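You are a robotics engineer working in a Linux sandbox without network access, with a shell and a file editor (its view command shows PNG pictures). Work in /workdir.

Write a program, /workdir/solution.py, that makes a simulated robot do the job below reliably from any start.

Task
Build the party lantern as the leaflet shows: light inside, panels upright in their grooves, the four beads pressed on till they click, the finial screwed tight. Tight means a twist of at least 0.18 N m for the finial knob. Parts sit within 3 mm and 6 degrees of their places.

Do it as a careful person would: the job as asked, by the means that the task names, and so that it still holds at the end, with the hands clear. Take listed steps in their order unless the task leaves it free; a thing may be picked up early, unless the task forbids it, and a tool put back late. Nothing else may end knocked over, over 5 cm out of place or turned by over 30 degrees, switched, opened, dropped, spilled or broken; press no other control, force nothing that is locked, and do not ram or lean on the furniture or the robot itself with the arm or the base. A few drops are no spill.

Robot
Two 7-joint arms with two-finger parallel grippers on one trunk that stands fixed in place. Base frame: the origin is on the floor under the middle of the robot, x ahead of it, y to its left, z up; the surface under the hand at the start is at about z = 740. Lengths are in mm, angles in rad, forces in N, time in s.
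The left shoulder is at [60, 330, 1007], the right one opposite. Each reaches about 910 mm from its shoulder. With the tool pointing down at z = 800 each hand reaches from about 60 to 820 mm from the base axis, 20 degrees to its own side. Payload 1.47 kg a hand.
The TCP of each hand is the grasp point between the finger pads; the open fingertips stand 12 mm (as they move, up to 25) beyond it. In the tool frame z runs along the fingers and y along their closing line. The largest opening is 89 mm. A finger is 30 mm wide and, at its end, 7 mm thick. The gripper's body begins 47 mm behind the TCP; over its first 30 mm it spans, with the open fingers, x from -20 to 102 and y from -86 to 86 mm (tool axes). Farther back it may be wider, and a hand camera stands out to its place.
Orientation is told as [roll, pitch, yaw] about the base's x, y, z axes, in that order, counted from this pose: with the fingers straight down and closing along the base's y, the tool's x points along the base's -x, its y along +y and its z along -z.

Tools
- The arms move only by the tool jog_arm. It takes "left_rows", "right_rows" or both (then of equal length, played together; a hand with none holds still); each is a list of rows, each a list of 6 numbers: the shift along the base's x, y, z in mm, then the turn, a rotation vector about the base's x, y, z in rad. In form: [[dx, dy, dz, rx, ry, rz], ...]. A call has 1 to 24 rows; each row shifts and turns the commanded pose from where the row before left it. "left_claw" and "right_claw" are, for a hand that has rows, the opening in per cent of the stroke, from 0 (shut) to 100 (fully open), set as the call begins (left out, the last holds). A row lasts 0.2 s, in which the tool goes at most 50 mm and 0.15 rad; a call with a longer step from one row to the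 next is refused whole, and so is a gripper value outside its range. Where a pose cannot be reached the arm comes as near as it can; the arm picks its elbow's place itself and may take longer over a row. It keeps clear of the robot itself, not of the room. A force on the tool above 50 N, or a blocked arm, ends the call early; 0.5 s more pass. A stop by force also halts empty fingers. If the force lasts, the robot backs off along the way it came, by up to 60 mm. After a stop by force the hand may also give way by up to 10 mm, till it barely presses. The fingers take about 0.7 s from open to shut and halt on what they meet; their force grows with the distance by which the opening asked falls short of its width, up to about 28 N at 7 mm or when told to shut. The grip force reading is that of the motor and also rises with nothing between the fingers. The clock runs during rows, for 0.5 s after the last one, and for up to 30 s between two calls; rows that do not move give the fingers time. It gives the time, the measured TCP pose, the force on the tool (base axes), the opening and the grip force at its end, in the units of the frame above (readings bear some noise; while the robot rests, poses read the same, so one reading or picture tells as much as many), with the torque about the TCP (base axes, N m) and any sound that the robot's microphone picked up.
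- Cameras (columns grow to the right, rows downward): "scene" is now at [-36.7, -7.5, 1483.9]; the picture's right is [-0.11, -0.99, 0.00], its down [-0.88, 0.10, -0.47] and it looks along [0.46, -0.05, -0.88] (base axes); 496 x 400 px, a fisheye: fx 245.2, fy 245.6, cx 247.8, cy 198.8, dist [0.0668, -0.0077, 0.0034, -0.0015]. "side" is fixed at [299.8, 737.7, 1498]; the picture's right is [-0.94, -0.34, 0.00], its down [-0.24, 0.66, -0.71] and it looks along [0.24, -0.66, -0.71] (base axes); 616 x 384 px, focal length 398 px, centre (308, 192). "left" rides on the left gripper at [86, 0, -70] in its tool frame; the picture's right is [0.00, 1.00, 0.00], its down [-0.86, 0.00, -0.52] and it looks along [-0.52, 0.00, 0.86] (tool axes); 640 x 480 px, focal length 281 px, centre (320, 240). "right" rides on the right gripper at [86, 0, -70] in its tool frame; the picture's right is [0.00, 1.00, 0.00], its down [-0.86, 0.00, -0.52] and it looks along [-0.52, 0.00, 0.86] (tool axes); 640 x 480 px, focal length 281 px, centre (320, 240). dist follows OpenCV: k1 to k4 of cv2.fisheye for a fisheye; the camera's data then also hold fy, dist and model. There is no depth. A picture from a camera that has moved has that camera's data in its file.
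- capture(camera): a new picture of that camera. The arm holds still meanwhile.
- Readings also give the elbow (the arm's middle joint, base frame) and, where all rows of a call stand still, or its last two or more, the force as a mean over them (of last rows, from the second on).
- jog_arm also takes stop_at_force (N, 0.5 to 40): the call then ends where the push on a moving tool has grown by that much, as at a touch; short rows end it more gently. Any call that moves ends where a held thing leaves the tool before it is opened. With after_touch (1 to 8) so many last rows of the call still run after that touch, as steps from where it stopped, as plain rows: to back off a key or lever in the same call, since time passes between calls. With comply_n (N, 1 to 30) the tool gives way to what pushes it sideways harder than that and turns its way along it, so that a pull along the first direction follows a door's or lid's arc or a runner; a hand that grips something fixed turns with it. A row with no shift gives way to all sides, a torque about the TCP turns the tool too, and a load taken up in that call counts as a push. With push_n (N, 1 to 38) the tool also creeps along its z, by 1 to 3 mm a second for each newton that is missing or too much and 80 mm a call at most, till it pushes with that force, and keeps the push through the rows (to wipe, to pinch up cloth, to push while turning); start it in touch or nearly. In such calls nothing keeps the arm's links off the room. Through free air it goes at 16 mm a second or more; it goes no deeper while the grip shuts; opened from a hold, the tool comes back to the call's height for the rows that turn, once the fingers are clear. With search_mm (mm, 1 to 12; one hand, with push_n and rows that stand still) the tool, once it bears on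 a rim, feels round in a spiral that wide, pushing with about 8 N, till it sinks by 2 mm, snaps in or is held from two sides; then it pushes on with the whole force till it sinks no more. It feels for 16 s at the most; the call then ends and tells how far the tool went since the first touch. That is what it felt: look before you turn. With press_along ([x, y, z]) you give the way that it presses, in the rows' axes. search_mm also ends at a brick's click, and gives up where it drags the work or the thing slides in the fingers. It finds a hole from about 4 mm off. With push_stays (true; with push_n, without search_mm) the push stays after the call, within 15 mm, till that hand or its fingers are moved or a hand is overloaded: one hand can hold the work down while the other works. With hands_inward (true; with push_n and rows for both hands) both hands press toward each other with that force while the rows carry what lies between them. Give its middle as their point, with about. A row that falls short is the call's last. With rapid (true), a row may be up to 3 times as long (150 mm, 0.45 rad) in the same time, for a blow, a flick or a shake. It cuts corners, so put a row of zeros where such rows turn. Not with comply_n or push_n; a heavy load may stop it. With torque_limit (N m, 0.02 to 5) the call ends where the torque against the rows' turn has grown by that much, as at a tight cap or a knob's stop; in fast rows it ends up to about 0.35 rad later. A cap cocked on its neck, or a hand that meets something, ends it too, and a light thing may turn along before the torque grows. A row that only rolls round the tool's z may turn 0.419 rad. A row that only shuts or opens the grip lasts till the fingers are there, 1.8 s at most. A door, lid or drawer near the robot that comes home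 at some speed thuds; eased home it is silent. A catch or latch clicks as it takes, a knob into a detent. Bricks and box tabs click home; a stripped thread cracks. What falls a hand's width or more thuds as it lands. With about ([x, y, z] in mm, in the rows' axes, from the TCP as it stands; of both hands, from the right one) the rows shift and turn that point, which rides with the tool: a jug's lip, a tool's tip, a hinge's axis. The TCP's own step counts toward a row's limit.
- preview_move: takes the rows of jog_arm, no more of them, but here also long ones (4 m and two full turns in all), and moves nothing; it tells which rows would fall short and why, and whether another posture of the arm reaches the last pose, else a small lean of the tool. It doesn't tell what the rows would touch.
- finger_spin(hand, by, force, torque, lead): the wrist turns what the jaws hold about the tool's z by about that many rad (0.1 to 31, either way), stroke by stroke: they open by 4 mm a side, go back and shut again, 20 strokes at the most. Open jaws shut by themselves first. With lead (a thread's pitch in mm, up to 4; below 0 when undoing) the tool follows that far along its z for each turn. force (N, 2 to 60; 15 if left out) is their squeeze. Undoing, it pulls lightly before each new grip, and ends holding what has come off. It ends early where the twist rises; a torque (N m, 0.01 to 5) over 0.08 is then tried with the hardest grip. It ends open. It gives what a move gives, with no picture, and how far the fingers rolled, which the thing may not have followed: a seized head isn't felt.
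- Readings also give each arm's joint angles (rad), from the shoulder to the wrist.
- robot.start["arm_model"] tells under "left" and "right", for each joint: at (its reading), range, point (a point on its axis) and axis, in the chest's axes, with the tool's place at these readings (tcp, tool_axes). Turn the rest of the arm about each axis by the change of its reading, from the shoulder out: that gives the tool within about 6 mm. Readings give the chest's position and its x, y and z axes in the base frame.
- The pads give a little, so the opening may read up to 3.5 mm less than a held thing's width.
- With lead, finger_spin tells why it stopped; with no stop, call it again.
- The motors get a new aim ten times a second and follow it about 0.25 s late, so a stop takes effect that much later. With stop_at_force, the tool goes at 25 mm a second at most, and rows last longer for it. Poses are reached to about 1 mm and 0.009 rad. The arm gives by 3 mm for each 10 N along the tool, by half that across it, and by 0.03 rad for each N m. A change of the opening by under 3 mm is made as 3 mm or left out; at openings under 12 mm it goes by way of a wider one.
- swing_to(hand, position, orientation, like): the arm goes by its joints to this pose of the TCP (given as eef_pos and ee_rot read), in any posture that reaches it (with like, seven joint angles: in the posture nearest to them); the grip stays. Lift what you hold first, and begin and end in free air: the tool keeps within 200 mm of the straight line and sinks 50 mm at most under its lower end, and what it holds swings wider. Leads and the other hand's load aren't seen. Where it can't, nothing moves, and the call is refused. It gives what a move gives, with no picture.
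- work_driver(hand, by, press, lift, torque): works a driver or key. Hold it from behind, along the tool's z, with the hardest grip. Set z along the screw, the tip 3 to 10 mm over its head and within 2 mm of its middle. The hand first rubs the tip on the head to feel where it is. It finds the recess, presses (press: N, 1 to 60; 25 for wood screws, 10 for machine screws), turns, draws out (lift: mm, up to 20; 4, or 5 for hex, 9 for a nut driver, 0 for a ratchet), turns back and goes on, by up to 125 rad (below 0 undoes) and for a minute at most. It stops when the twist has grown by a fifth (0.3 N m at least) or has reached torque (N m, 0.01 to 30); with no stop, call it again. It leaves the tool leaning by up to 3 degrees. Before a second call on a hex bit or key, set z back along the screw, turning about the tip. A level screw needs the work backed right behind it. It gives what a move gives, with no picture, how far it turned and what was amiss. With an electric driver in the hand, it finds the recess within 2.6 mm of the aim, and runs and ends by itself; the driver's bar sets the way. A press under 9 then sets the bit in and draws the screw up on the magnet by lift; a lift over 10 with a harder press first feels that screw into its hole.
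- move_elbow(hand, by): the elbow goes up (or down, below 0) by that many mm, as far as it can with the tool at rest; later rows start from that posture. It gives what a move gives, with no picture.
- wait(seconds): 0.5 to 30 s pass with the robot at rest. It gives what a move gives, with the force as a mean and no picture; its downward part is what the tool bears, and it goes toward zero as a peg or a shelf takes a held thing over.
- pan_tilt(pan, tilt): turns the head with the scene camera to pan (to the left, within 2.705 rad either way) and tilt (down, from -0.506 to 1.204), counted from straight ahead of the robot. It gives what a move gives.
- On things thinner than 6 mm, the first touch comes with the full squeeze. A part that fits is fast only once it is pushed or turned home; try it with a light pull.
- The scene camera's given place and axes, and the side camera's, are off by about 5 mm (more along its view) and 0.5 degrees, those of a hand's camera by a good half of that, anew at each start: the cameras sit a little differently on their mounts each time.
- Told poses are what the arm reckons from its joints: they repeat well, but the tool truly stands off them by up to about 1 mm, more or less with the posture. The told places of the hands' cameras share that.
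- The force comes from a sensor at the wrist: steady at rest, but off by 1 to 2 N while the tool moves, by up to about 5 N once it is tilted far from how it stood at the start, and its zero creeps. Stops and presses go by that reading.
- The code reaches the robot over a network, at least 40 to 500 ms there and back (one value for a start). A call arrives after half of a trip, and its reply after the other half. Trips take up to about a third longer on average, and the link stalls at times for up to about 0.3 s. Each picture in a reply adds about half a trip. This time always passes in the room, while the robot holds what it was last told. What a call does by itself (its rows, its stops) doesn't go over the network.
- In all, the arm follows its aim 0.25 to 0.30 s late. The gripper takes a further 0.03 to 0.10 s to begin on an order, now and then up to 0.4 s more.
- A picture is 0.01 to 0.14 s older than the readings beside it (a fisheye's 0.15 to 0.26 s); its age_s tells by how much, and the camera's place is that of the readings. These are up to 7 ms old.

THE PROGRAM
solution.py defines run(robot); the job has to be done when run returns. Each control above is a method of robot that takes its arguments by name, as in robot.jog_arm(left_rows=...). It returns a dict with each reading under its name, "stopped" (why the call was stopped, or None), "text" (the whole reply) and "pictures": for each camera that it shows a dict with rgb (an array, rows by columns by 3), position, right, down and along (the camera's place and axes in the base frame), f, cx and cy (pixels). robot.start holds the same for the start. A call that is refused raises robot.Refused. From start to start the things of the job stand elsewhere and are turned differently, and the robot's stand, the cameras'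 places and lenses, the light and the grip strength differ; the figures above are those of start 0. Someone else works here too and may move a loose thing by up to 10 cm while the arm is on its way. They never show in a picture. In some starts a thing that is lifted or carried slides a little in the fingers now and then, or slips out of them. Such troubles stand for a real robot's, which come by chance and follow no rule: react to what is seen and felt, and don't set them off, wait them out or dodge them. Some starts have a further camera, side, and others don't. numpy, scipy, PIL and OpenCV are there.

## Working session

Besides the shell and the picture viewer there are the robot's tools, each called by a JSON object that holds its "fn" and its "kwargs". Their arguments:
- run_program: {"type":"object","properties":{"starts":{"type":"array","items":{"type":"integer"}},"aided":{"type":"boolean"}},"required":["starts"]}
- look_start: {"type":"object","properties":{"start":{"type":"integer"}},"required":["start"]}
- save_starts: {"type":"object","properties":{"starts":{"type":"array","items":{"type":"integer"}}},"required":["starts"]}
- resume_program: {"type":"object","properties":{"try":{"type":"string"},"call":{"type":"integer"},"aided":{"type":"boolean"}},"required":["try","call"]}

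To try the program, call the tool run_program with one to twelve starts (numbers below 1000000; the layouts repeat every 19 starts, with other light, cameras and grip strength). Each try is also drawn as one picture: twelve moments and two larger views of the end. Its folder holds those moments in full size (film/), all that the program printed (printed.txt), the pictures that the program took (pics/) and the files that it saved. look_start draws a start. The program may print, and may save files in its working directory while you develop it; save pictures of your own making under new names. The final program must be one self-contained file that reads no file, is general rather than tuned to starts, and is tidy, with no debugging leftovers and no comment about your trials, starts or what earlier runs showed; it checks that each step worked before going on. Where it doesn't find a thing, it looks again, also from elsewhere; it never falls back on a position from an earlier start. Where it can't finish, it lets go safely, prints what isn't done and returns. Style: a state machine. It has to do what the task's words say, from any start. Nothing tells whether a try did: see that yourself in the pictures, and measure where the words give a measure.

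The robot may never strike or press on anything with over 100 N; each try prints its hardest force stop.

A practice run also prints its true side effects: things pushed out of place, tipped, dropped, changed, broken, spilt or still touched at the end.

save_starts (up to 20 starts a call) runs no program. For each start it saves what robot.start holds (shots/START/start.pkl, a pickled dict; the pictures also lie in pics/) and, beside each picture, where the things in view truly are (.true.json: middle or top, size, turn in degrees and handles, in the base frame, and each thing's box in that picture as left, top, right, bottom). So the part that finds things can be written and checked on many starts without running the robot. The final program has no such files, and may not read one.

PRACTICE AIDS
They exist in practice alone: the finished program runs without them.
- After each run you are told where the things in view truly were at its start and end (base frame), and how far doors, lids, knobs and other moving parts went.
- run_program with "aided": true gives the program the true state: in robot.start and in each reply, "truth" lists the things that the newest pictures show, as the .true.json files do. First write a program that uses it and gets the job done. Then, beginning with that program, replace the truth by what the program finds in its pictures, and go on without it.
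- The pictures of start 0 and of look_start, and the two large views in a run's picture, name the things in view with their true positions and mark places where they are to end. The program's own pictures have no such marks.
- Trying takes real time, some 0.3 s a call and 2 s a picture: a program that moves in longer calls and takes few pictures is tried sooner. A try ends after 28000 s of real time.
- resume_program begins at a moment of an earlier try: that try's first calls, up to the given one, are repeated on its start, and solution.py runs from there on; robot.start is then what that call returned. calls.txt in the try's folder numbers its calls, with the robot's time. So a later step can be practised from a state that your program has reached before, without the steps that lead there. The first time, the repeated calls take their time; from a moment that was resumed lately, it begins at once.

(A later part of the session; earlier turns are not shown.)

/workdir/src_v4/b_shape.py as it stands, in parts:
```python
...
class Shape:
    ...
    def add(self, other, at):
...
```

```bash
cd /workdir && python3 lg.py 017_start51 296 306 -w 150 | grep -v preview | cut -c1-150; python3 lg.py 017_start27 24 45 -w 150 | grep -v preview | cut -c1-150;  python3 lg.py 017_start39 216 232 -w 150 | grep -v preview | cut -c1-150; grep -n -B3 -A12 'checked' runs/017_start26/log.txt | grep -n -E 'top frame|checked|lantern \(|inspected' | sed -n 28,50p | cut -c1-150
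```

```text
# 017_start51
296 L[0 0 0 -0.019 0 0]x1 c100.00 -> t573.6 [322.7 -7.3 854.0] [0.002 -0.007 2.9] F[-0.5 -0.5 -0.5] T[0.09 -0.08 0] o88.5
298 L[7.8 -0.591 15.0 -0 -0 -1.6]x16 c100.00 -> t578.2 [331.1 -7.6 869.4] [0.005 -0.007 1.3] F[-0.3 -0.4 -0.3] T[0.07 -0.05 -0.01] o88.5
 inspected bead (330.1,-8.9,740.0 y1.3 t0.0) 0.81 0.93 headroom 0.00
== choose call 299 clock 578 real 2913 cpu 64 bead 5 tries 0
 plan bead left 2.14 lean 0.00 0.40 (323.3,-13.1,767.5 y31.3 t0.0) (452.3,-35.5,910.2 y83.2 t0.2) ok
== approach call 301 clock 578 real 2928 cpu 66 bead 5 tries 0
302 L[-7.5 -4.7 -56.5 0 -0 -0.797]x10 c35.96 -> t584.8 [322.7 -12.6 812.8] [0.007 -0.007 0.548] F[-0.3 -0.6 -0.1] T[0.09 -0.05 0] o32.5
 track bead (330.1,-9.5,739.9 y4.7 t0.0) 0.71 59 moved 0.60
== grasp call 303 clock 585 real 2941 cpu 66 bead 5 tries 1
304 L[-0.006 -0.604 -0 0 -0 0]x1 -> t586.4 [322.6 -12.5 812.7] [0.005 -0.007 0.548] F[0 -0.5 -0.1] T[0.08 -0.01 0] o32.5
305 L[0 0 -45.0 0 0 0]x4 saf=6 -> t589.5 [323.0 -13.5 773.4] [0 -0.009 0.55] F[-1.1 0.1 1.1] T[0.1 -0.02 0] o32.5 STOP stopped in row 4 (left hand): t
 TROUBLE the fingers met something beside the bead
== recover call 305 clock 590 real 2965 cpu 66 bead 5 tries 2
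306 L[0 0 0 0 0 0]x1 c36.52 -> t590.6 [323.1 -13.6 773.7] [-0.002 -0.009 0.55] F[-0.1 -0.5 0.3] T[0.07 -0.04 0] o32.5
# 017_start27
== choose call 24 clock 46 real 104 cpu 3 light 17 tries 0
== take_stock call 24 clock 46 real 104 cpu 3 light 17 tries 0
 store (295.1,142.3,748.8 y-0.1 t0.2) 0.55 (355.5,141.3,747.4 y0.3 t0.7) 0.38 (295.9,130.4,747.9 y1.3 t0.2) 0.30
 leaflet (636.4,24.5,740.0 y-13.8 t0.0)
 found large roof (294.2,-207.2,749.0 y89.2 t0.0) 0.81
 found top frame (459.3,-199.1,749.0 y89.3 t0.0) 0.85
 found small roof (623.0,-334.5,740.0 y27.6 t0.0) 0.83
 found light (418.4,-395.7,748.9 y15.2 t26.8) 0.58
 found bead (367.1,102.8,749.0 y0.5 t0.0) 0.90
 found bead (273.7,-101.0,749.0 y-5.7 t0.0) 0.88
 found finial (238.0,-321.7,761.9 y-88.1 t90.0) 0.78
 found bead (236.5,157.6,749.0 y8.3 t0.0) 0.75
 found bead (423.9,-325.8,749.0 y1.9 t0.0) 0.65
== choose call 24 clock 46 real 279 cpu 47 light 17 tries 0
== inspect call 24 clock 46 real 279 cpu 47 light 17 tries 0
25 R[80.3 52.9 -124.7 0 0 0.188]x7 c100.00 -> t78.3 [413.9 -391.4 839.2] [0.002 0 1.9] F[0.1 0.2 -0.1] T[-0.02 0.01 0] o88.9
27 R[-9.7 -17.9 0 -0 0 1.6]x14 c100.00 -> t82.3 [404.3 -409.2 838.9] [-0.002 0 -2.9] F[-0.2 0.2 0.1] T[-0.03 -0.03 0] o88.9
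 inspected light (416.1,-395.5,748.5 y-20.4 t26.7) 0.80 0.72 headroom -0.04
== choose call 28 clock 82 real 340 cpu 48 light 17 tries 0
 plan light right 1.99 lean 0.00 0.00 (417.1,-410.3,778.0 y-175.9 t26.7) (388.4,-23.5,801.8 y-82.6 t0.1) ok
== approach call 30 clock 82 real 350 cpu 50 light 17 tries 0
31 R[13.7 -0.211 6.2 0.462 0.078 -0.206]x8 c58.43 -> t88.5 [418.5 -410.1 845.4] [-0.466 -0.002 -3.1] F[-0.2 0.1 0.2] T[-0.03 -0.04 -0.01] o52.1
 track light (416.2,-395.1,748.5 y-23.1 t26.8) 0.80 138 moved 0.41
== grasp call 32 clock 88 real 355 cpu 50 light 17 tries 1
33 R[-0.62 0.357 -0.004 0.001 -0.019 -0.01]x1 -> t89.9 [417.0 -409.6 845.3] [-0.469 0.018 -3.1] F[0.1 0 0.4] T[-0.02 0 0.01] o52.1
34 R[0 0 -67.2 0 0 0]x5 saf=6 -> t93.7 [417.3 -410.0 778.1] [-0.466 0.017 -3.1] F[0.4 -1.8 0.4] T[-0.04 -0.04 0] o52.4
 track light (415.4,-394.8,748.6 y-13.9 t26.8) 0.12 141 moved 0.83
 TROUBLE the light is not between the fingers
== recover call 35 clock 94 real 378 cpu 50 light 17 tries 2
36 R[0 0 0 0 0 0]x1 c58.88 -> t95.0 [417.2 -409.9 778.3] [-0.466 0.017 -3.1] F[0.1 -1.6 0.2] T[-0.05 -0.05 -0.01] o52.4
37 R[0 0 70.0 0 0 0]x2 -> t97.0 [418.3 -408.6 848.1] [-0.468 0.018 -3.1] F[0 0.1 0.3] T[-0.02 -0.02 0] o52.1
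== choose call 37 clock 97 real 400 cpu 50 light 17 tries 2
== inspect call 37 clock 97 real 400 cpu 50 light 17 tries 2
38 R[-13.8 -0.424 -9.0 -0.465 -0.071 0.267]x7 c100.00 -> t99.2 [403.7 -409.1 839.0] [-0.002 0 -2.8] F[-0.1 0.2 0.1] T[-0.02 0 0] o88.9
40 R[8.9 18.6 0 0 0 -1.6]x14 c100.00 -> t103.9 [412.4 -391.0 839.1] [-0.004 0 1.9] F[0.2 0.1 0] T[0 0.03 0] o88.9
 inspected light (414.6,-394.8,749.6 y-21.3 t28.7) 0.78 0.68 headroom 0.46
== choose call 41 clock 104 real 419 cpu 51 light 17 tries 2
 plan light right 2.09 lean 0.00 0.00 (414.4,-410.7,778.5 y89.3 t28.7) (388.4,-23.5,801.8 y-172.6 t0.1) ok
== approach call 43 clock 104 real 430 cpu 53 light 17 tries 2
44 R[2.7 -18.9 -2.4 0.502 0.074 -0.332]x6 c58.43 -> t109.7 [414.9 -410.5 837.0] [0.002 -0.508 1.6] F[-0.1 -0.1 0.3] T[-0.01 -0.02 0] o52.1
 track light (414.5,-394.6,749.5 y-21.3 t28.8) 0.83 136 moved 0.14
== grasp call 45 clock 110 real 436 cpu 53 light 17 tries 3
# 017_start39
216 L[-138.2 535.6 186.5 0.016 -0.028 1.4]x20 -> t367.7 [300.5 501.9 1090.0] [0 0 -1.7] F[-0.1 0 -0.3] T[-0.01 -0.03 -0.01] o18.0
217 swing_to hand=left position=[300.0, 500.0, 1090.0] orientation=[0.0, 0.0, -1.7324453641458952] like=[0.05, -0.72, -0.44, 2.23, -0.28, 1.58, 1.1228
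 plan top frame right 0.70 lean 0.00 0.50 (531.3,-165.8,774.2 y91.6 t0.0) (432.3,71.3,896.0 y-177.1 t0.3) ok
== approach call 219 clock 369 real 1765 cpu 62 top frame 8 tries 0
220 R[231.3 335.0 -270.9 -0.002 -0.002 -0.202]x17 c56.97 -> t372.9 [530.3 -165.1 819.7] [-0.002 0 1.6] F[0 -0.3 0.1] T[0.05 0.02 0] o52.4
 track top frame (477.3,-167.2,748.1 y1.5 t0.0) 0.91 314 moved 0.38
== grasp call 221 clock 373 real 1780 cpu 62 top frame 8 tries 1
222 R[-0.376 -0.004 0.004 -0 -0 -0.001]x1 -> t373.8 [531.0 -164.8 819.3] [-0.004 0 1.6] F[0.4 -0.3 0.1] T[0.05 0.06 0.01] o52.4
223 R[0 0 -45.0 0 0 0]x4 saf=6 -> t376.6 [530.8 -165.1 774.6] [0 0 1.6] F[0.1 -0.4 0.2] T[0.07 0.02 0.01] o52.4
 track top frame (477.9,-166.0,749.0 y1.8 t0.0) 0.03 229 moved 1.30
 TROUBLE the top frame is not between the fingers
== recover call 224 clock 377 real 1802 cpu 62 top frame 8 tries 2
225 R[0 0 0 0 0 0]x1 c58.88 -> t377.5 [531.0 -165.0 775.0] [-0.002 0 1.6] F[0.1 -0.1 0.4] T[0.03 0.03 0] o52.4
226 R[0 0 70.0 0 0 0]x2 -> t378.5 [529.6 -165.3 843.6] [0 0 1.6] F[0 -0.4 -0.1] T[0.06 0.02 0.01] o52.4
== choose call 226 clock 378 real 1807 cpu 62 top frame 8 tries 2
== inspect call 226 clock 378 real 1807 cpu 62 top frame 8 tries 2
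227 R[-54.5 13.0 -5.2 0 0 0.036]x4 c100.00 -> t379.9 [475.7 -151.5 839.3] [-0.003 -0.002 1.6] F[0 -0.1 0.1] T[0.02 0.02 0.01] o88.7
229 R[-13.6 -15.3 0 -0 -0 1.6]x14 c100.00 -> t383.3 [462.8 -167.9 839.1] [-0.002 0.001 -3.1] F[0.3 -0.3 0.1] T[0.05 0.06 0.01] o88.7
== choose call 230 clock 383 real 1823 cpu 62 top frame 8 tries 3
== search call 230 clock 383 real 1823 cpu 62 top frame 8 tries 3
231 R[33.7 1.9 75.0 0 -0 -0.005]x5 c100.00 -> t385.4 [497.3 -165.6 914.8] [-0.002 0 -3.1] F[0.2 -0.2 0.4] T[0.03 0.03 0.01] o88.7
 found top frame (414.0,-186.9,749.0 y90.7 t0.0) 0.90
== choose call 232 clock 385 real 1832 cpu 63 top frame 8 tries 3
160:545-     lantern (441.1,-36.0,748.9 y0.8 t0.0) 0.08 205
161:546-     find lantern (440.3,-50.0,748.0 y0.5 t0.5) 0.42 (430.3,-19.2,751.9 y-28.3 t0.4) 0.08
162:547-== choose call 268 clock 489 real 2194 cpu 58 top frame 8 tries 3
163:548-== inspect call 268 clock 489 real 2194 cpu 58 top frame 8 tries 3
168:553-     candidate top frame (439.1,-50.4,870.4 y-179.6 t0.1) (439.9,-51.0,870.7 y-179.6 t0.3) 0.75 603 0.82
169:554-     inspected top frame (439.9,-51.0,870.7 y-179.6 t0.3) 0.75 0.82 headroom 121.26
171:658-== check call 322 clock 580 real 2664 cpu 63 top frame 8 tries 8
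173:660-     lantern (439.6,-51.6,748.3 y0.6 t0.1) 0.48 289
174:661:     checked (0.0,0.1,-0.3 y-0.3 t0.0) 0.88 303
190:711-     lantern (439.7,-51.6,748.1 y0.4 t0.0) 0.65 443
191:712:     checked (-0.3,0.2,1.6 y-0.0 t0.1) 0.89 50
207:766-     lantern (440.2,-51.2,748.2 y0.6 t0.1) 0.72 534
208:767:     checked (-0.3,0.2,1.0 y0.1 t0.1) 0.82 51
224:808-     lantern (439.4,-51.5,748.0 y0.8 t0.1) 0.63 414
225:809:     checked (-0.6,-0.2,1.6 y0.0 t0.1) 0.94 59
237:821-     inspected bead (228.9,160.8,740.0 y-1.8 t0.0) 0.75 0.89 headroom 0.00
241:870-     lantern (440.0,-51.9,748.3 y0.6 t0.1) 0.78 625
242:871:     checked (-0.6,-0.0,1.1 y-0.0 t0.1) 0.94 51
254:883-     inspected large roof (309.1,-266.4,749.0 y81.5 t0.0) 0.88 0.85 headroom 0.00
258:920-     lantern (439.3,-51.8,748.8 y0.6 t0.0) 0.89 109
259:921:     checked (-0.5,-0.2,-0.7 y-0.3 t0.1) 0.87 270
269:931-     inspected small roof (549.5,-371.9,749.0 y77.1 t0.0) 0.93 0.93 headroom 0.00
275:968-     lantern (439.5,-51.3,748.5 y0.5 t0.2) 0.80 277
```

```bash
cd /workdir && python3 lg.py 017_start26 222 323 -w 160 | grep -v preview | cut -c1-160
```

```text
# 017_start26
222 R[-0.64 16.4 15.0 0 0 -1.6]x16 c100.00 -> t416.0 [493.4 -218.5 854.1] [0.002 0.002 2.7] F[0.5 0 -0.2] T[-0.01 0.08 -0.01] o88.8
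 inspected top frame (497.8,-222.1,749.0 y85.7 t0.0) 0.85 0.86 headroom 0.00
== choose call 223 clock 416 real 1834 cpu 52 top frame 8 tries 0
 plan top frame right 0.18 lean 0.00 0.00 (551.3,-226.1,774.2 y85.7 t0.0) (439.6,2.4,895.5 y-179.7 t0.2) ok
== approach call 225 clock 416 real 1838 cpu 52 top frame 8 tries 0
226 R[59.4 -6.3 -34.8 -0 0 -1.2]x12 c56.97 -> t420.4 [552.6 -224.4 820.2] [0.005 0 1.5] F[0.6 -0.1 0.2] T[0.01 0.08 -0.01] o50.9
 track top frame (497.5,-221.7,748.3 y85.8 t0.1) 0.79 315 moved 0.53
== grasp call 227 clock 420 real 1851 cpu 52 top frame 8 tries 1
228 R[-0.284 0.58 -0.005 -0.001 0 0.002]x1 -> t421.6 [551.1 -223.3 819.7] [0.005 0 1.5] F[0.5 -0.2 0] T[0.02 0.07 -0.01] o50.9
229 R[0 0 -45.0 0 0 0]x4 saf=6 -> t424.5 [551.4 -223.4 774.7] [0.005 0 1.5] F[0.3 -0.1 0.1] T[0.02 0.05 0] o50.9
 track top frame (497.9,-221.5,748.2 y85.8 t0.1) 0.68 236 moved 0.44
231 R[0 0 0 0 0 0]x1 c0.00 -> t426.6 [551.7 -223.1 775.0] [-0.004 0.002 1.5] F[0.5 -0.2 -0.2] T[0.06 0.15 -0.01] o36.8
232 R[0 0 28.0 0 0 0]x2 saf=20 -> t428.5 [550.9 -223.7 802.6] [0.002 0 1.5] F[0.3 0 -1.6] T[0 -0.01 -0.01] o36.8
233 R[0 0 17.0 0 -0 -0]x1 -> t429.4 [551.1 -223.9 819.9] [0 0 1.5] F[0.5 0.1 -1.5] T[-0.02 0.02 -0.01] o36.8
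 held (0.9,53.7,26.9 y-0.0 t0.3) 0.70 0.54 238
== carry call 234 clock 429 real 1909 cpu 53 top frame 8 tries 1
235 R[-112.3 227.9 126.2 0.001 0.001 1.6]x18 -> t434.1 [439.8 3.7 946.6] [-0.002 0 -3.1] F[0.2 0.1 -1.3] T[0.04 0.05 0.01] o36.8
236 R[0 0 -16.0 -0 0 -0]x1 saf=6 -> t435.5 [440.1 4.2 929.9] [0 0 -3.1] F[0.3 0.2 -1.0] T[0.04 0.05 0] o36.8
== line_up call 236 clock 436 real 1941 cpu 53 top frame 8 tries 1
 held (1.3,53.7,26.7 y-0.0 t0.2) 0.61 0.52 238
 lantern (438.8,-51.3,748.2 y0.5 t0.1) 0.57 360
 error [-2.7 -0.575 -1.0 -0.879 -0.234 3.8]
238 R[-2.7 0 0 0 0 0]x1 -> t436.9 [436.7 4.1 930.1] [-0.002 0 -3.1] F[0.3 0 -1.2] T[0.08 0.05 -0.01] o36.8
 settled [0.72 -0.653 -1.2 -2.0 -0.015 3.9]
 held (1.3,53.7,26.7 y-0.0 t0.3) 0.60 0.51 238
 lantern (438.9,-51.3,748.2 y0.5 t0.0) 0.57 398
 error [0.802 -0.994 -1.4 -0.881 0.075 2.4]
240 R[0.802 -0.994 0 0 0 0]x1 -> t438.4 [438.3 2.5 930.4] [-0.002 0 -3.1] F[0.4 0.1 -1.3] T[0.04 0.07 0] o36.8
241 R[-0.777 0.818 0 0 0 0]x1 -> t439.3 [437.5 4.0 929.5] [0 0 -3.1] F[0.6 -0.1 -0.9] T[0.08 0.09 0] o36.8
 settled [0.023 -0.628 -0.736 0 0 3.1]
== seat call 241 clock 439 real 1963 cpu 53 top frame 8 tries 1
242 R[0 0 -35.2 0 0 0]x10 saf=6 -> t442.5 [437.8 4.2 897.1] [-0.002 0 -3.1] F[0.5 -0.1 2.5] T[0.06 0.1 0.01] o36.8
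 lowered 0.23 [0.5 -0.1 2.5]
== release call 242 clock 442 real 1984 cpu 53 top frame 8 tries 1
243 R[0 0 0 0 0 0]x1 c56.97 -> t443.6 [437.0 3.9 894.5] [-0.002 0 -3.1] F[0.4 0.2 -0.1] T[-0.05 0.07 -0.01] o50.4
244 R[0 0 55.0 0 0 0]x2 -> t444.8 [437.0 3.6 949.3] [-0.002 0 -3.1] F[0.3 0.1 -0.5] T[-0.01 0.07 0] o50.4
== check call 244 clock 445 real 2001 cpu 53 top frame 8 tries 1
 lantern (438.6,-51.4,748.9 y0.6 t0.0) 0.39 255
 find lantern (438.6,-51.5,748.8 y0.6 t0.1) 0.40 (380.0,-142.4,746.8 y10.4 t2.7) 0.11 (352.3,-109.7,751.7 y13.6 t0.7) 0.14 (376.8,-96.6,746.0 y-29.7 t0.3) 0.15
246 R[2.0 -68.0 22.5 -0 0 1.5]x15 c100.00 -> t449.4 [439.5 -65.0 972.8] [0.002 0.005 -1.6] F[0.3 0.1 0] T[-0.01 0.04 -0.01] o88.8
 lantern (438.8,-51.0,748.6 y0.5 t0.0) 0.36 218
 find lantern (438.8,-51.7,748.0 y0.5 t0.3) 0.38 (428.6,-80.8,741.6 y-0.5 t0.7) 0.09
== relocate call 247 clock 449 real 2024 cpu 54 top frame 8 tries 2
248 R[2.0 61.1 2.8 -0 -0 0.029]x3 c100.00 -> t451.6 [441.3 -3.0 974.5] [0 0 -1.6] F[0.6 0 -0.3] T[-0.01 0.1 -0.01] o88.8
 find lantern (469.2,-119.3,756.3 y44.2 t1.1) 0.09 (416.3,-101.2,753.0 y-0.3 t0.4) 0.13
250 R[-99.3 89.3 0 -0 -0 0.201]x5 c100.00 -> t454.0 [342.1 86.2 975.0] [0 0.002 -1.4] F[0.4 0 -0.1] T[0 0.07 0] o88.8
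 find lantern (524.4,-182.9,745.4 y-24.7 t0.2) 0.05 (540.3,-151.0,739.0 y-4.0 t0.6) 0.13 (512.4,-165.0,743.5 y-27.1 t0.2) 0.07 (542.2,-153.6,741.9 y-2.3 t0.2) 0
252 R[18.2 -180.3 0 0 0 -0.393]x6 c100.00 -> t456.9 [359.8 -95.0 975.3] [0 0.002 -1.8] F[0.3 0 0] T[-0.01 0.04 -0.01] o88.8
 find lantern (441.5,-52.3,746.4 y0.3 t1.2) 0.33 (439.7,-11.0,752.8 y-21.8 t0.7) 0.15
254 R[-58.8 -404.3 115.0 0 0 -1.3]x16 -> t461.4 [301.6 -499.9 1090.0] [-0.002 0.002 -3.1] F[0.6 0.2 -0.2] T[-0.03 0.09 0] o88.8
255 swing_to hand=right position=[300.0, -500.0, 1090.0] orientation=[0.0, 0.0, -3.055736641819084] like=[0.05, -0.72, -0.44, 2.23, -0.28, 1.58, -0.372152949166
256 L[240.7 -329.3 -115.1 0.002 -0.001 -1.0]x14 c100.00 -> t466.0 [540.9 171.4 975.4] [0 0.005 -2.7] F[0.1 0.4 0.6] T[-0.06 0.01 0] o88.8
 find lantern (374.6,-106.5,738.0 y-6.5 t0.4) 0.26 (386.5,-229.7,747.6 y-25.2 t0.1) 0.29 (405.2,-150.9,744.9 y35.7 t0.2) 0.22 (417.9,-114.3,746.1 y0.3 t0.3) 0.2
258 L[-240.4 330.0 115.0 0 0 0.938]x15 -> t470.8 [300.5 501.4 1089.3] [0.002 0.005 -1.7] F[0.3 0 0.5] T[0 0.03 0] o88.8
259 swing_to hand=left position=[300.0, 500.0, 1090.0] orientation=[0.0, 0.0, -1.7315234407838231] like=[0.05, -0.72, -0.44, 2.23, -0.28, 1.58, 1.12377227540989
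260 R[228.7 285.2 -115.2 -0.003 0.001 0.798]x13 c100.00 -> t475.1 [528.5 -215.0 974.2] [0 -0.002 -2.3] F[0.3 0.1 0.1] T[-0.03 0.04 -0.01] o88.8
 find lantern (322.5,-22.7,754.4 y-17.6 t0.4) 0.37 (442.0,28.3,749.4 y45.3 t0.1) 0.23 (327.5,30.3,746.9 y0.7 t0.2) 0.17 (405.2,-10.6,747.9 y5.1 t0.4) 0.19
262 R[-228.5 -284.7 115.0 -0 0 -0.857]x14 -> t479.2 [299.7 -498.9 1089.9] [-0.002 -0.001 -3.1] F[0.6 -0.1 0] T[0.02 0.08 0] o88.8
263 swing_to hand=right position=[300.0, -500.0, 1090.0] orientation=[0.0, 0.0, -3.114321056402995] like=[0.05, -0.72, -0.44, 2.23, -0.28, 1.58, -0.313568534582
264 L[30.6 -230.0 -115.7 -0.003 0.005 -0.953]x12 c100.00 -> t483.2 [330.1 270.5 974.7] [-0.007 -0.005 -2.7] F[-0.4 0.4 0.6] T[-0.06 -0.07 0.01] o88.8
 find lantern (478.4,-40.5,752.0 y-34.7 t0.1) 0.06 (439.7,-33.0,750.3 y0.1 t0.7) 0.74 (457.0,-12.8,748.9 y2.0 t0.2) 0.19 (480.1,-56.8,750.6 y42.1 t0.1) 0.15
== check call 265 clock 483 real 2169 cpu 57 top frame 8 tries 2
 lantern (439.8,-35.3,749.2 y0.1 t0.1) 0.72 258
 checked (0.2,-0.1,-2.6 y0.2 t0.2) 0.60 20
267 L[110.8 -290.1 -1.8 0 -0 -2.1]x19 c100.00 -> t488.7 [441.2 -20.1 972.5] [0 -0.005 1.5] F[0 0.4 0.7] T[-0.07 0 0] o88.8
 lantern (441.1,-36.0,748.9 y0.8 t0.0) 0.08 205
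 find lantern (440.3,-50.0,748.0 y0.5 t0.5) 0.42 (430.3,-19.2,751.9 y-28.3 t0.4) 0.08
== choose call 268 clock 489 real 2194 cpu 58 top frame 8 tries 3
== inspect call 268 clock 489 real 2194 cpu 58 top frame 8 tries 3
269 L[-7.6 -61.9 -29.2 -0 0 -0.039]x4 c100.00 -> t491.0 [433.4 -81.8 944.1] [-0.002 -0.004 1.4] F[-0.1 0.4 0] T[-0.07 -0.03 0.01] o88.8
271 L[37.7 30.0 0 0 -0 1.7]x14 c100.00 -> t494.8 [470.7 -52.3 943.4] [0 -0.005 3.1] F[-0.1 0.3 0.4] T[-0.05 -0.02 0] o88.8
 inspected top frame (439.9,-51.0,870.7 y-179.6 t0.3) 0.75 0.82 headroom 121.26
== choose call 272 clock 495 real 2217 cpu 58 top frame 8 tries 3
 plan top frame left 0.25 lean 0.00 0.00 (493.5,-50.5,896.0 y90.4 t0.3) (439.9,18.3,896.4 y-179.9 t0.1) ok
== approach call 274 clock 495 real 2220 cpu 58 top frame 8 tries 3
275 L[21.7 2.3 -3.0 -0.003 -0.005 -1.5]x14 c56.97 -> t499.2 [493.0 -49.3 940.0] [-0.002 -0.002 1.6] F[0.2 0.3 0.8] T[-0.05 0.01 0.01] o50.9
 track top frame (439.9,-50.5,870.2 y-179.7 t0.3) 0.85 311 moved 0.48
== grasp call 276 clock 499 real 2232 cpu 58 top frame 8 tries 4
277 L[0.004 0.386 0.003 0.001 -0 -0.001]x1 -> t500.4 [492.9 -49.3 940.2] [-0.002 0 1.6] F[0.1 0.2 0.7] T[-0.04 0.01 0.01] o50.9
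278 L[0 0 -45.0 0 0 0]x4 saf=6 -> t503.3 [492.8 -49.3 895.5] [-0.002 -0.002 1.6] F[0.1 0.5 0.9] T[-0.07 0.01 0.01] o50.9
 track top frame (440.0,-50.4,870.3 y-179.7 t0.2) 0.82 238 moved 0.16
280 L[0 0 0 0 0 0]x1 c0.00 -> t504.9 [492.8 -49.2 895.6] [-0.002 0 1.6] F[0.3 0 0.7] T[-0.06 0.01 0.02] o36.8
281 L[0 0 28.0 0 0 0]x2 saf=20 -> t506.8 [492.7 -49.1 923.4] [-0.004 0 1.6] F[0.3 0.2 -0.6] T[-0.03 -0.03 -0.01] o36.8
282 L[0 0 17.0 0 0 -0]x1 -> t507.7 [492.1 -48.7 939.5] [-0.004 -0.002 1.6] F[0 0.8 -0.8] T[-0.13 -0.07 -0.01] o36.8
 held (-0.3,53.7,25.4 y0.1 t0.0) 0.87 0.75 238
== carry call 283 clock 508 real 2301 cpu 58 top frame 8 tries 4
284 L[-51.6 68.4 3.6 0.003 0.005 1.6]x16 -> t511.9 [441.0 20.2 943.4] [0.001 -0.005 -3.1] F[0.1 0.3 -0.4] T[0.01 0.01 0.01] o36.8
285 L[0 0 -16.0 -0 -0 -0]x1 saf=6 -> t513.3 [440.3 19.7 927.3] [0.002 -0.005 -3.1] F[0.5 0.1 -0.8] T[0.05 0.07 0.01] o36.8
== line_up call 285 clock 513 real 2335 cpu 58 top frame 8 tries 4
 held (0.1,53.5,25.0 y0.1 t0.1) 0.66 0.69 236
 lantern (439.9,-37.9,748.4 y1.1 t0.1) 0.38 413
 find lantern (399.9,-26.4,746.1 y10.9 t0.3) 0.12 (428.9,-17.2,744.6 y-2.8 t0.8) 0.14 (420.1,-175.0,743.7 y-2.0 t0.2) 0.15 (392.2,-9.2,741.7 y0.3 t1.0) 0.16
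== relocate call 286 clock 513 real 2338 cpu 59 top frame 8 tries 5
287 L[-140.2 481.7 161.4 -0 -0 1.3]x19 -> t516.7 [402.5 149.1 1089.0] [0.002 -0.007 -2.9] F[-0.3 0.6 0.4] T[-0.1 -0.06 0] o0.0 STOP stopped in row 9 (left hand)
 TROUBLE the left arm was stopped: stopped in row 9 (left hand): the held thing left the tool; the commanded pose is now the measured one
== recover call 287 clock 517 real 2359 cpu 59 top frame 8 tries 6
288 L[0 0 0 0 0 0]x1 c56.97 -> t518.0 [402.6 149.4 1088.9] [0 -0.007 -2.9] F[0.1 0.6 0.6] T[-0.1 0 0] o51.2
289 L[0 0 55.0 0 0 0]x2 -> t519.3 [402.1 149.5 1144.7] [0.002 -0.007 -2.9] F[-0.4 0.4 0.6] T[-0.07 -0.08 0] o51.2
== choose call 289 clock 519 real 2381 cpu 59 top frame 8 tries 6
== search call 289 clock 519 real 2381 cpu 59 top frame 8 tries 6
290 L[29.9 -50.5 -230.2 0.003 -0.007 -0.102]x8 c100.00 -> t521.7 [432.5 98.4 914.1] [-0.001 0 -3.0] F[0.3 -0.2 0.2] T[0.03 0.03 0] o88.8
 found top frame (394.6,123.4,758.6 y5.0 t7.4) 0.78
== choose call 291 clock 522 real 2392 cpu 60 top frame 8 tries 6
== inspect call 291 clock 522 real 2392 cpu 60 top frame 8 tries 6
292 L[-31.9 25.7 -30.0 -0 0 0.003]x4 c100.00 -> t524.2 [400.8 124.2 884.0] [-0.002 0 -3.0] F[-0.1 0.2 0.8] T[-0.05 -0.02 0] o88.8
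294 L[-5.8 0.403 -15.0 0 -0 -1.6]x15 c100.00 -> t528.2 [395.8 124.5 868.6] [-0.002 -0.002 1.6] F[0.3 0.1 0.8] T[-0.01 0.03 0.01] o88.8
 inspected top frame (394.7,123.6,758.3 y4.9 t8.0) 0.74 0.89 headroom -0.99
== choose call 295 clock 528 real 2425 cpu 61 top frame 8 tries 6
 plan top frame left 1.95 lean 0.00 0.00 (390.5,173.1,790.7 y-175.1 t8.0) (493.6,-35.3,896.3 y90.1 t0.1) ok
== approach call 297 clock 528 real 2429 cpu 61 top frame 8 tries 6
298 L[-4.0 49.5 -33.3 0.151 -0.096 1.6]x15 c56.97 -> t533.4 [391.6 173.2 835.8] [-0.143 -0.003 -3.1] F[0.6 -0.1 0.5] T[0 0.08 0.02] o50.9
 track top frame (394.3,123.4,758.7 y4.9 t8.0) 0.80 315 moved 0.45
== grasp call 299 clock 533 real 2442 cpu 61 top frame 8 tries 7
300 L[-0.421 -0.182 -0.013 -0 -0.001 -0]x1 -> t534.6 [391.4 173.3 835.8] [-0.142 -0.002 -3.1] F[0.7 0 0.7] T[-0.01 0.08 0.02] o50.9
301 L[0 0 -45.0 0 0 0]x4 saf=6 -> t537.5 [391.3 173.2 789.8] [-0.143 -0.002 -3.1] F[-0.1 0.4 1.3] T[-0.09 -0.03 0.01] o50.9
 track top frame (394.4,123.4,758.4 y4.9 t8.0) 0.72 231 moved 0.08
303 L[0 0 0 0 0 0]x1 c0.00 -> t539.5 [391.4 173.1 790.1] [-0.141 -0.002 -3.1] F[-0.2 0.5 1.3] T[-0.06 0 -0.02] o36.8
304 L[0 0 28.0 0 0 0]x2 saf=20 -> t541.3 [390.7 173.6 818.5] [-0.143 -0.002 -3.1] F[0.1 0.4 -0.7] T[-0.01 0 0.01] o36.8
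305 L[0 0 17.0 -0 -0 0]x1 -> t542.2 [391.0 174.0 835.7] [-0.143 -0.002 -3.1] F[0 0.1 -0.5] T[0.04 0 0.01] o36.8
 held (-1.0,53.5,24.4 y0.1 t0.1) 0.66 0.67 232
== carry call 306 clock 542 real 2501 cpu 61 top frame 8 tries 7
307 L[103.3 -209.2 107.9 -0.151 0.102 -1.6]x20 -> t547.4 [494.8 -35.4 944.0] [0 0.005 1.6] F[0.3 0.2 -0.9] T[-0.04 -0.03 0.01] o36.8
308 L[0 0 -16.0 -0 -0 -0]x1 saf=6 -> t548.7 [495.1 -35.5 926.9] [0 0.003 1.6] F[0 0.1 -0.2] T[-0.02 -0.08 0.02] o36.8
== line_up call 308 clock 549 real 2538 cpu 61 top frame 8 tries 7
 held (-1.5,53.7,25.0 y-0.1 t0.3) 0.77 0.64 236
 lantern (439.9,-36.2,748.3 y0.2 t0.0) 0.27 440
 find lantern (363.7,-67.0,744.3 y41.6 t1.7) 0.19 (374.2,78.3,748.0 y46.1 t0.5) 0.23 (369.0,76.7,746.3 y6.5 t1.2) 0.11 (345.7,-57.6,752.8 y5.2 t2.0) 0.20
== relocate call 309 clock 549 real 2541 cpu 62 top frame 8 tries 8
310 L[-193.5 536.3 162.4 0 -0 1.3]x20 -> t554.4 [301.2 500.9 1089.5] [0.002 -0.003 2.9] F[0.4 0.4 -0.6] T[0 0.01 0.01] o36.8
311 swing_to hand=left position=[300.0, 500.0, 1090.0] orientation=[0.0, 0.0, 2.8919850588588094] like=[0.05, -0.72, -0.44, 2.23, -0.28, 1.58, -0.53590453212705
312 R[151.6 511.3 -114.8 -0.001 -0.003 1.3]x18 c100.00 -> t560.0 [451.1 11.4 975.3] [0 -0.005 -1.8] F[0.5 -0.2 0] T[0.03 0.08 -0.01] o88.8
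 find lantern (439.5,-50.9,748.5 y0.8 t0.3) 0.58 (382.3,-62.3,750.9 y31.7 t0.6) 0.16 (385.3,-208.2,745.3 y-31.3 t0.5) 0.11 (461.5,-26.6,748.6 y1.6 t1.3) 0.13
== carry call 313 clock 560 real 2585 cpu 62 top frame 8 tries 8
314 R[-151.9 -509.8 115.0 -0 0 -1.3]x19 -> t565.5 [299.7 -499.2 1090.2] [0.003 0 3.1] F[0.2 0.2 -0.2] T[-0.03 0.02 -0.02] o88.8
315 swing_to hand=right position=[300.0, -500.0, 1090.0] orientation=[0.0, 0.0, 3.1166363886102113] like=[0.05, -0.72, -0.44, 2.23, -0.28, 1.58, -0.261340672416
316 L[193.2 -550.5 -146.4 -0.003 -0.002 -1.3]x19 -> t571.1 [493.1 -50.0 943.3] [0 0.005 1.6] F[0.1 0.3 -1.1] T[-0.05 -0.06 0.01] o36.8
317 L[0 0 -16.0 0 0 -0]x1 saf=6 -> t572.5 [493.8 -50.7 927.2] [0 0.005 1.6] F[0.2 0.1 -0.4] T[-0.03 -0.04 0.02] o36.8
== line_up call 317 clock 572 real 2628 cpu 62 top frame 8 tries 8
 held (-0.5,53.7,27.9 y-0.1 t0.0) 0.52 0.44 236
 slid (-1.8,53.6,30.4 y-0.1 t0.1) 0.78 0.70 254
 lantern (440.0,-51.4,748.4 y0.3 t0.1) 0.58 393
 error [0.554 -0.509 5.7 5.7 0.658 -13.3]
319 L[-0.018 -0.711 5.7 -0 0 -0.013]x1 -> t573.9 [493.3 -51.5 933.0] [-0.002 0.005 1.6] F[0.4 0.2 -0.7] T[-0.03 0 0.01] o36.8
 settled [0.669 -0.52 -0.158 5.0 2.0 0.636]
== seat call 319 clock 574 real 2633 cpu 63 top frame 8 tries 8
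320 L[0 0 -34.7 0 0 0]x10 saf=6 -> t577.1 [493.9 -51.4 900.0] [0.007 -0.002 1.6] F[0.1 0.2 3.2] T[0.18 0.21 -0.01] o36.8
 lowered -0.35 [0.1 0.2 3.2]
== release call 320 clock 577 real 2653 cpu 63 top frame 8 tries 8
321 L[0 0 0 0 0 0]x1 c56.97 -> t578.2 [493.2 -51.0 898.5] [-0.002 0.002 1.6] F[0.1 0.2 0.5] T[-0.03 0 0.01] o50.4
322 L[0 0 55.0 0 0 0]x2 -> t579.5 [493.2 -51.3 954.1] [-0.002 0.002 1.6] F[0.1 0.6 0.8] T[-0.09 0.01 0.01] o50.4
== check call 322 clock 580 real 2664 cpu 63 top frame 8 tries 8
 lantern (439.6,-51.6,748.3 y0.6 t0.1) 0.48 289
 checked (0.0,0.1,-0.3 y-0.3 t0.0) 0.88 303
== choose call 323 clock 580 real 2667 cpu 63 bead 7 tries 0
```

```bash
cd /workdir && cat > t17.py <<'EOF'
"""supports by state and kind"""
import glob,re,sys,collections,numpy as np
D=collections.defaultdict(list)
for d in sorted(sum((glob.glob('runs/'+g) for g in sys.argv[1:]),[])):
    st=kind=None; first=set()
    for l in open(d+'/log.txt'):
        m=re.match(r'== (\w+) call (\d+) clock \d+ real \d+ cpu \d+ (.*) (\d+) tries',l)
        if m: st,kind=m[1],m[3]; first=set()
        m=re.match(r'\s+(lantern|checked|track [a-z ]+) \(.*?\) ([\d.]+) (\d+)',l)
        if m and m[1] not in first:
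            first.add(m[1]); D[(m[1].split()[0],st,kind)].append((float(m[2]),d[5:].replace('_start','/')))
for k in sorted(D):
    v=sorted(D[k]); print('%-8s %-10s %-11s n%3d med %.2f low:'%(*k,len(v),np.median([x[0] for x in v])),' '.join('%.2f(%s)'%x for x in v[:5]))
EOF
python3 t17.py '014_*' '017_*'
```

```text
checked  check      bead        n 95 med 0.93 low: 0.06(014/32) 0.76(014/22) 0.77(014/32) 0.79(014/31) 0.79(014/34)
checked  check      finial      n 22 med 0.79 low: 0.49(017/24) 0.63(017/49) 0.65(017/37) 0.70(014/25) 0.71(017/39)
checked  check      large roof  n 23 med 0.92 low: 0.87(014/31) 0.87(017/26) 0.87(017/35) 0.89(014/34) 0.90(017/53)
checked  check      light       n 26 med 0.92 low: 0.45(017/24) 0.50(017/24) 0.83(014/20) 0.84(014/23) 0.84(017/36)
checked  check      panel       n 97 med 0.97 low: 0.13(017/24) 0.75(017/48) 0.76(014/20) 0.78(017/48) 0.79(014/28)
checked  check      post        n 96 med 0.93 low: 0.83(017/49) 0.85(014/34) 0.85(017/49) 0.86(014/30) 0.86(017/24)
checked  check      small roof  n 23 med 0.96 low: 0.89(017/36) 0.92(017/33) 0.92(017/35) 0.93(014/22) 0.93(017/24)
checked  check      top frame   n 25 med 0.92 low: 0.60(017/26) 0.88(014/19) 0.88(014/20) 0.88(014/22) 0.88(017/26)
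lantern  check      bead        n 95 med 0.71 low: 0.54(014/25) 0.55(017/53) 0.56(014/28) 0.57(014/34) 0.58(014/20)
lantern  check      finial      n 22 med 0.77 low: 0.66(017/26) 0.71(014/23) 0.72(014/34) 0.72(017/24) 0.72(017/49)
lantern  check      large roof  n 23 med 0.88 low: 0.81(017/36) 0.84(014/29) 0.86(017/48) 0.87(014/28) 0.87(017/24)
lantern  check      light       n 26 med 0.89 low: 0.82(017/36) 0.84(014/31) 0.85(017/26) 0.86(017/51) 0.87(017/33)
lantern  check      panel       n 97 med 0.75 low: 0.24(017/24) 0.37(014/28) 0.58(017/49) 0.61(017/39) 0.63(014/25)
lantern  check      post        n 96 med 0.82 low: 0.69(014/28) 0.71(014/20) 0.71(014/25) 0.72(017/49) 0.72(017/49)
lantern  check      small roof  n 23 med 0.86 low: 0.74(014/20) 0.76(017/36) 0.78(017/39) 0.80(017/26) 0.81(014/34)
lantern  check      top frame   n 26 med 0.55 low: 0.39(017/26) 0.41(017/33) 0.47(014/34) 0.48(017/26) 0.50(017/35)
lantern  draw_near  light       n  1 med 0.91 low: 0.91(017/48)
lantern  line_up    bead        n 94 med 0.67 low: 0.51(014/34) 0.51(017/53) 0.52(014/28) 0.53(014/20) 0.53(014/25)
lantern  line_up    finial      n 24 med 0.88 low: 0.33(017/24) 0.41(017/24) 0.81(014/20) 0.81(014/31) 0.81(017/26)
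lantern  line_up    large roof  n 23 med 0.87 low: 0.78(017/36) 0.81(017/37) 0.82(014/32) 0.83(014/19) 0.83(017/48)
lantern  line_up    light       n 27 med 0.90 low: 0.85(017/35) 0.86(014/34) 0.86(017/26) 0.87(017/24) 0.87(017/33)
lantern  line_up    panel       n102 med 0.79 low: 0.19(017/24) 0.62(017/49) 0.67(017/27) 0.69(014/20) 0.69(014/25)
lantern  line_up    post        n 96 med 0.84 low: 0.73(017/49) 0.74(014/25) 0.75(014/25) 0.75(014/28) 0.75(014/28)
lantern  line_up    small roof  n 23 med 0.88 low: 0.68(017/49) 0.75(017/26) 0.76(014/20) 0.77(017/39) 0.79(014/34)
lantern  line_up    top frame   n 27 med 0.63 low: 0.27(017/26) 0.38(017/26) 0.50(017/53) 0.54(014/34) 0.55(017/33)
lantern  press_home bead        n 70 med 0.69 low: 0.48(017/53) 0.53(014/34) 0.54(014/28) 0.55(017/53) 0.58(014/20)
track    approach   bead        n109 med 0.85 low: 0.00(014/20) 0.00(014/25) 0.52(014/19) 0.59(014/19) 0.62(017/49)
track    approach   finial      n 55 med 0.78 low: 0.00(014/32) 0.51(017/24) 0.61(014/31) 0.64(017/24) 0.65(014/29)
track    approach   large roof  n 26 med 0.90 low: 0.04(014/31) 0.85(017/26) 0.88(014/29) 0.88(014/31) 0.88(014/31)
track    approach   light       n 29 med 0.86 low: 0.41(017/24) 0.49(017/24) 0.65(017/24) 0.66(017/24) 0.80(017/27)
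track    approach   panel       n 99 med 0.81 low: 0.60(014/20) 0.62(017/27) 0.62(017/48) 0.63(014/28) 0.67(014/28)
track    approach   post        n 96 med 0.95 low: 0.83(017/49) 0.85(017/24) 0.85(017/24) 0.86(014/28) 0.86(017/24)
track    approach   small roof  n 27 med 0.97 low: 0.06(014/19) 0.33(014/20) 0.52(014/20) 0.89(017/49) 0.91(017/35)
track    approach   top frame   n 29 med 0.89 low: 0.10(017/51) 0.79(017/26) 0.80(017/26) 0.81(017/24) 0.82(014/22)
track    grasp      bead        n104 med 0.80 low: 0.62(014/25) 0.62(017/35) 0.62(017/37) 0.63(014/20) 0.63(017/24)
track    grasp      finial      n 54 med 0.68 low: 0.47(017/49) 0.49(017/24) 0.51(014/31) 0.52(014/20) 0.53(017/36)
track    grasp      large roof  n 24 med 0.83 low: 0.78(014/34) 0.79(014/29) 0.80(014/20) 0.80(017/48) 0.80(017/49)
track    grasp      light       n 28 med 0.69 low: 0.12(017/27) 0.48(017/24) 0.49(014/21) 0.52(017/24) 0.55(017/35)
track    grasp      panel       n 98 med 0.69 low: 0.39(014/29) 0.43(017/48) 0.44(017/24) 0.50(014/34) 0.51(017/27)
track    grasp      post        n 96 med 0.93 low: 0.86(017/24) 0.87(014/34) 0.87(017/24) 0.87(017/49) 0.88(014/19)
track    grasp      small roof  n 24 med 0.89 low: 0.80(017/24) 0.80(017/33) 0.82(014/22) 0.83(017/36) 0.83(017/37)
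track    grasp      top frame   n 28 med 0.83 low: 0.03(017/39) 0.63(017/24) 0.68(014/22) 0.68(017/26) 0.70(017/36)
```

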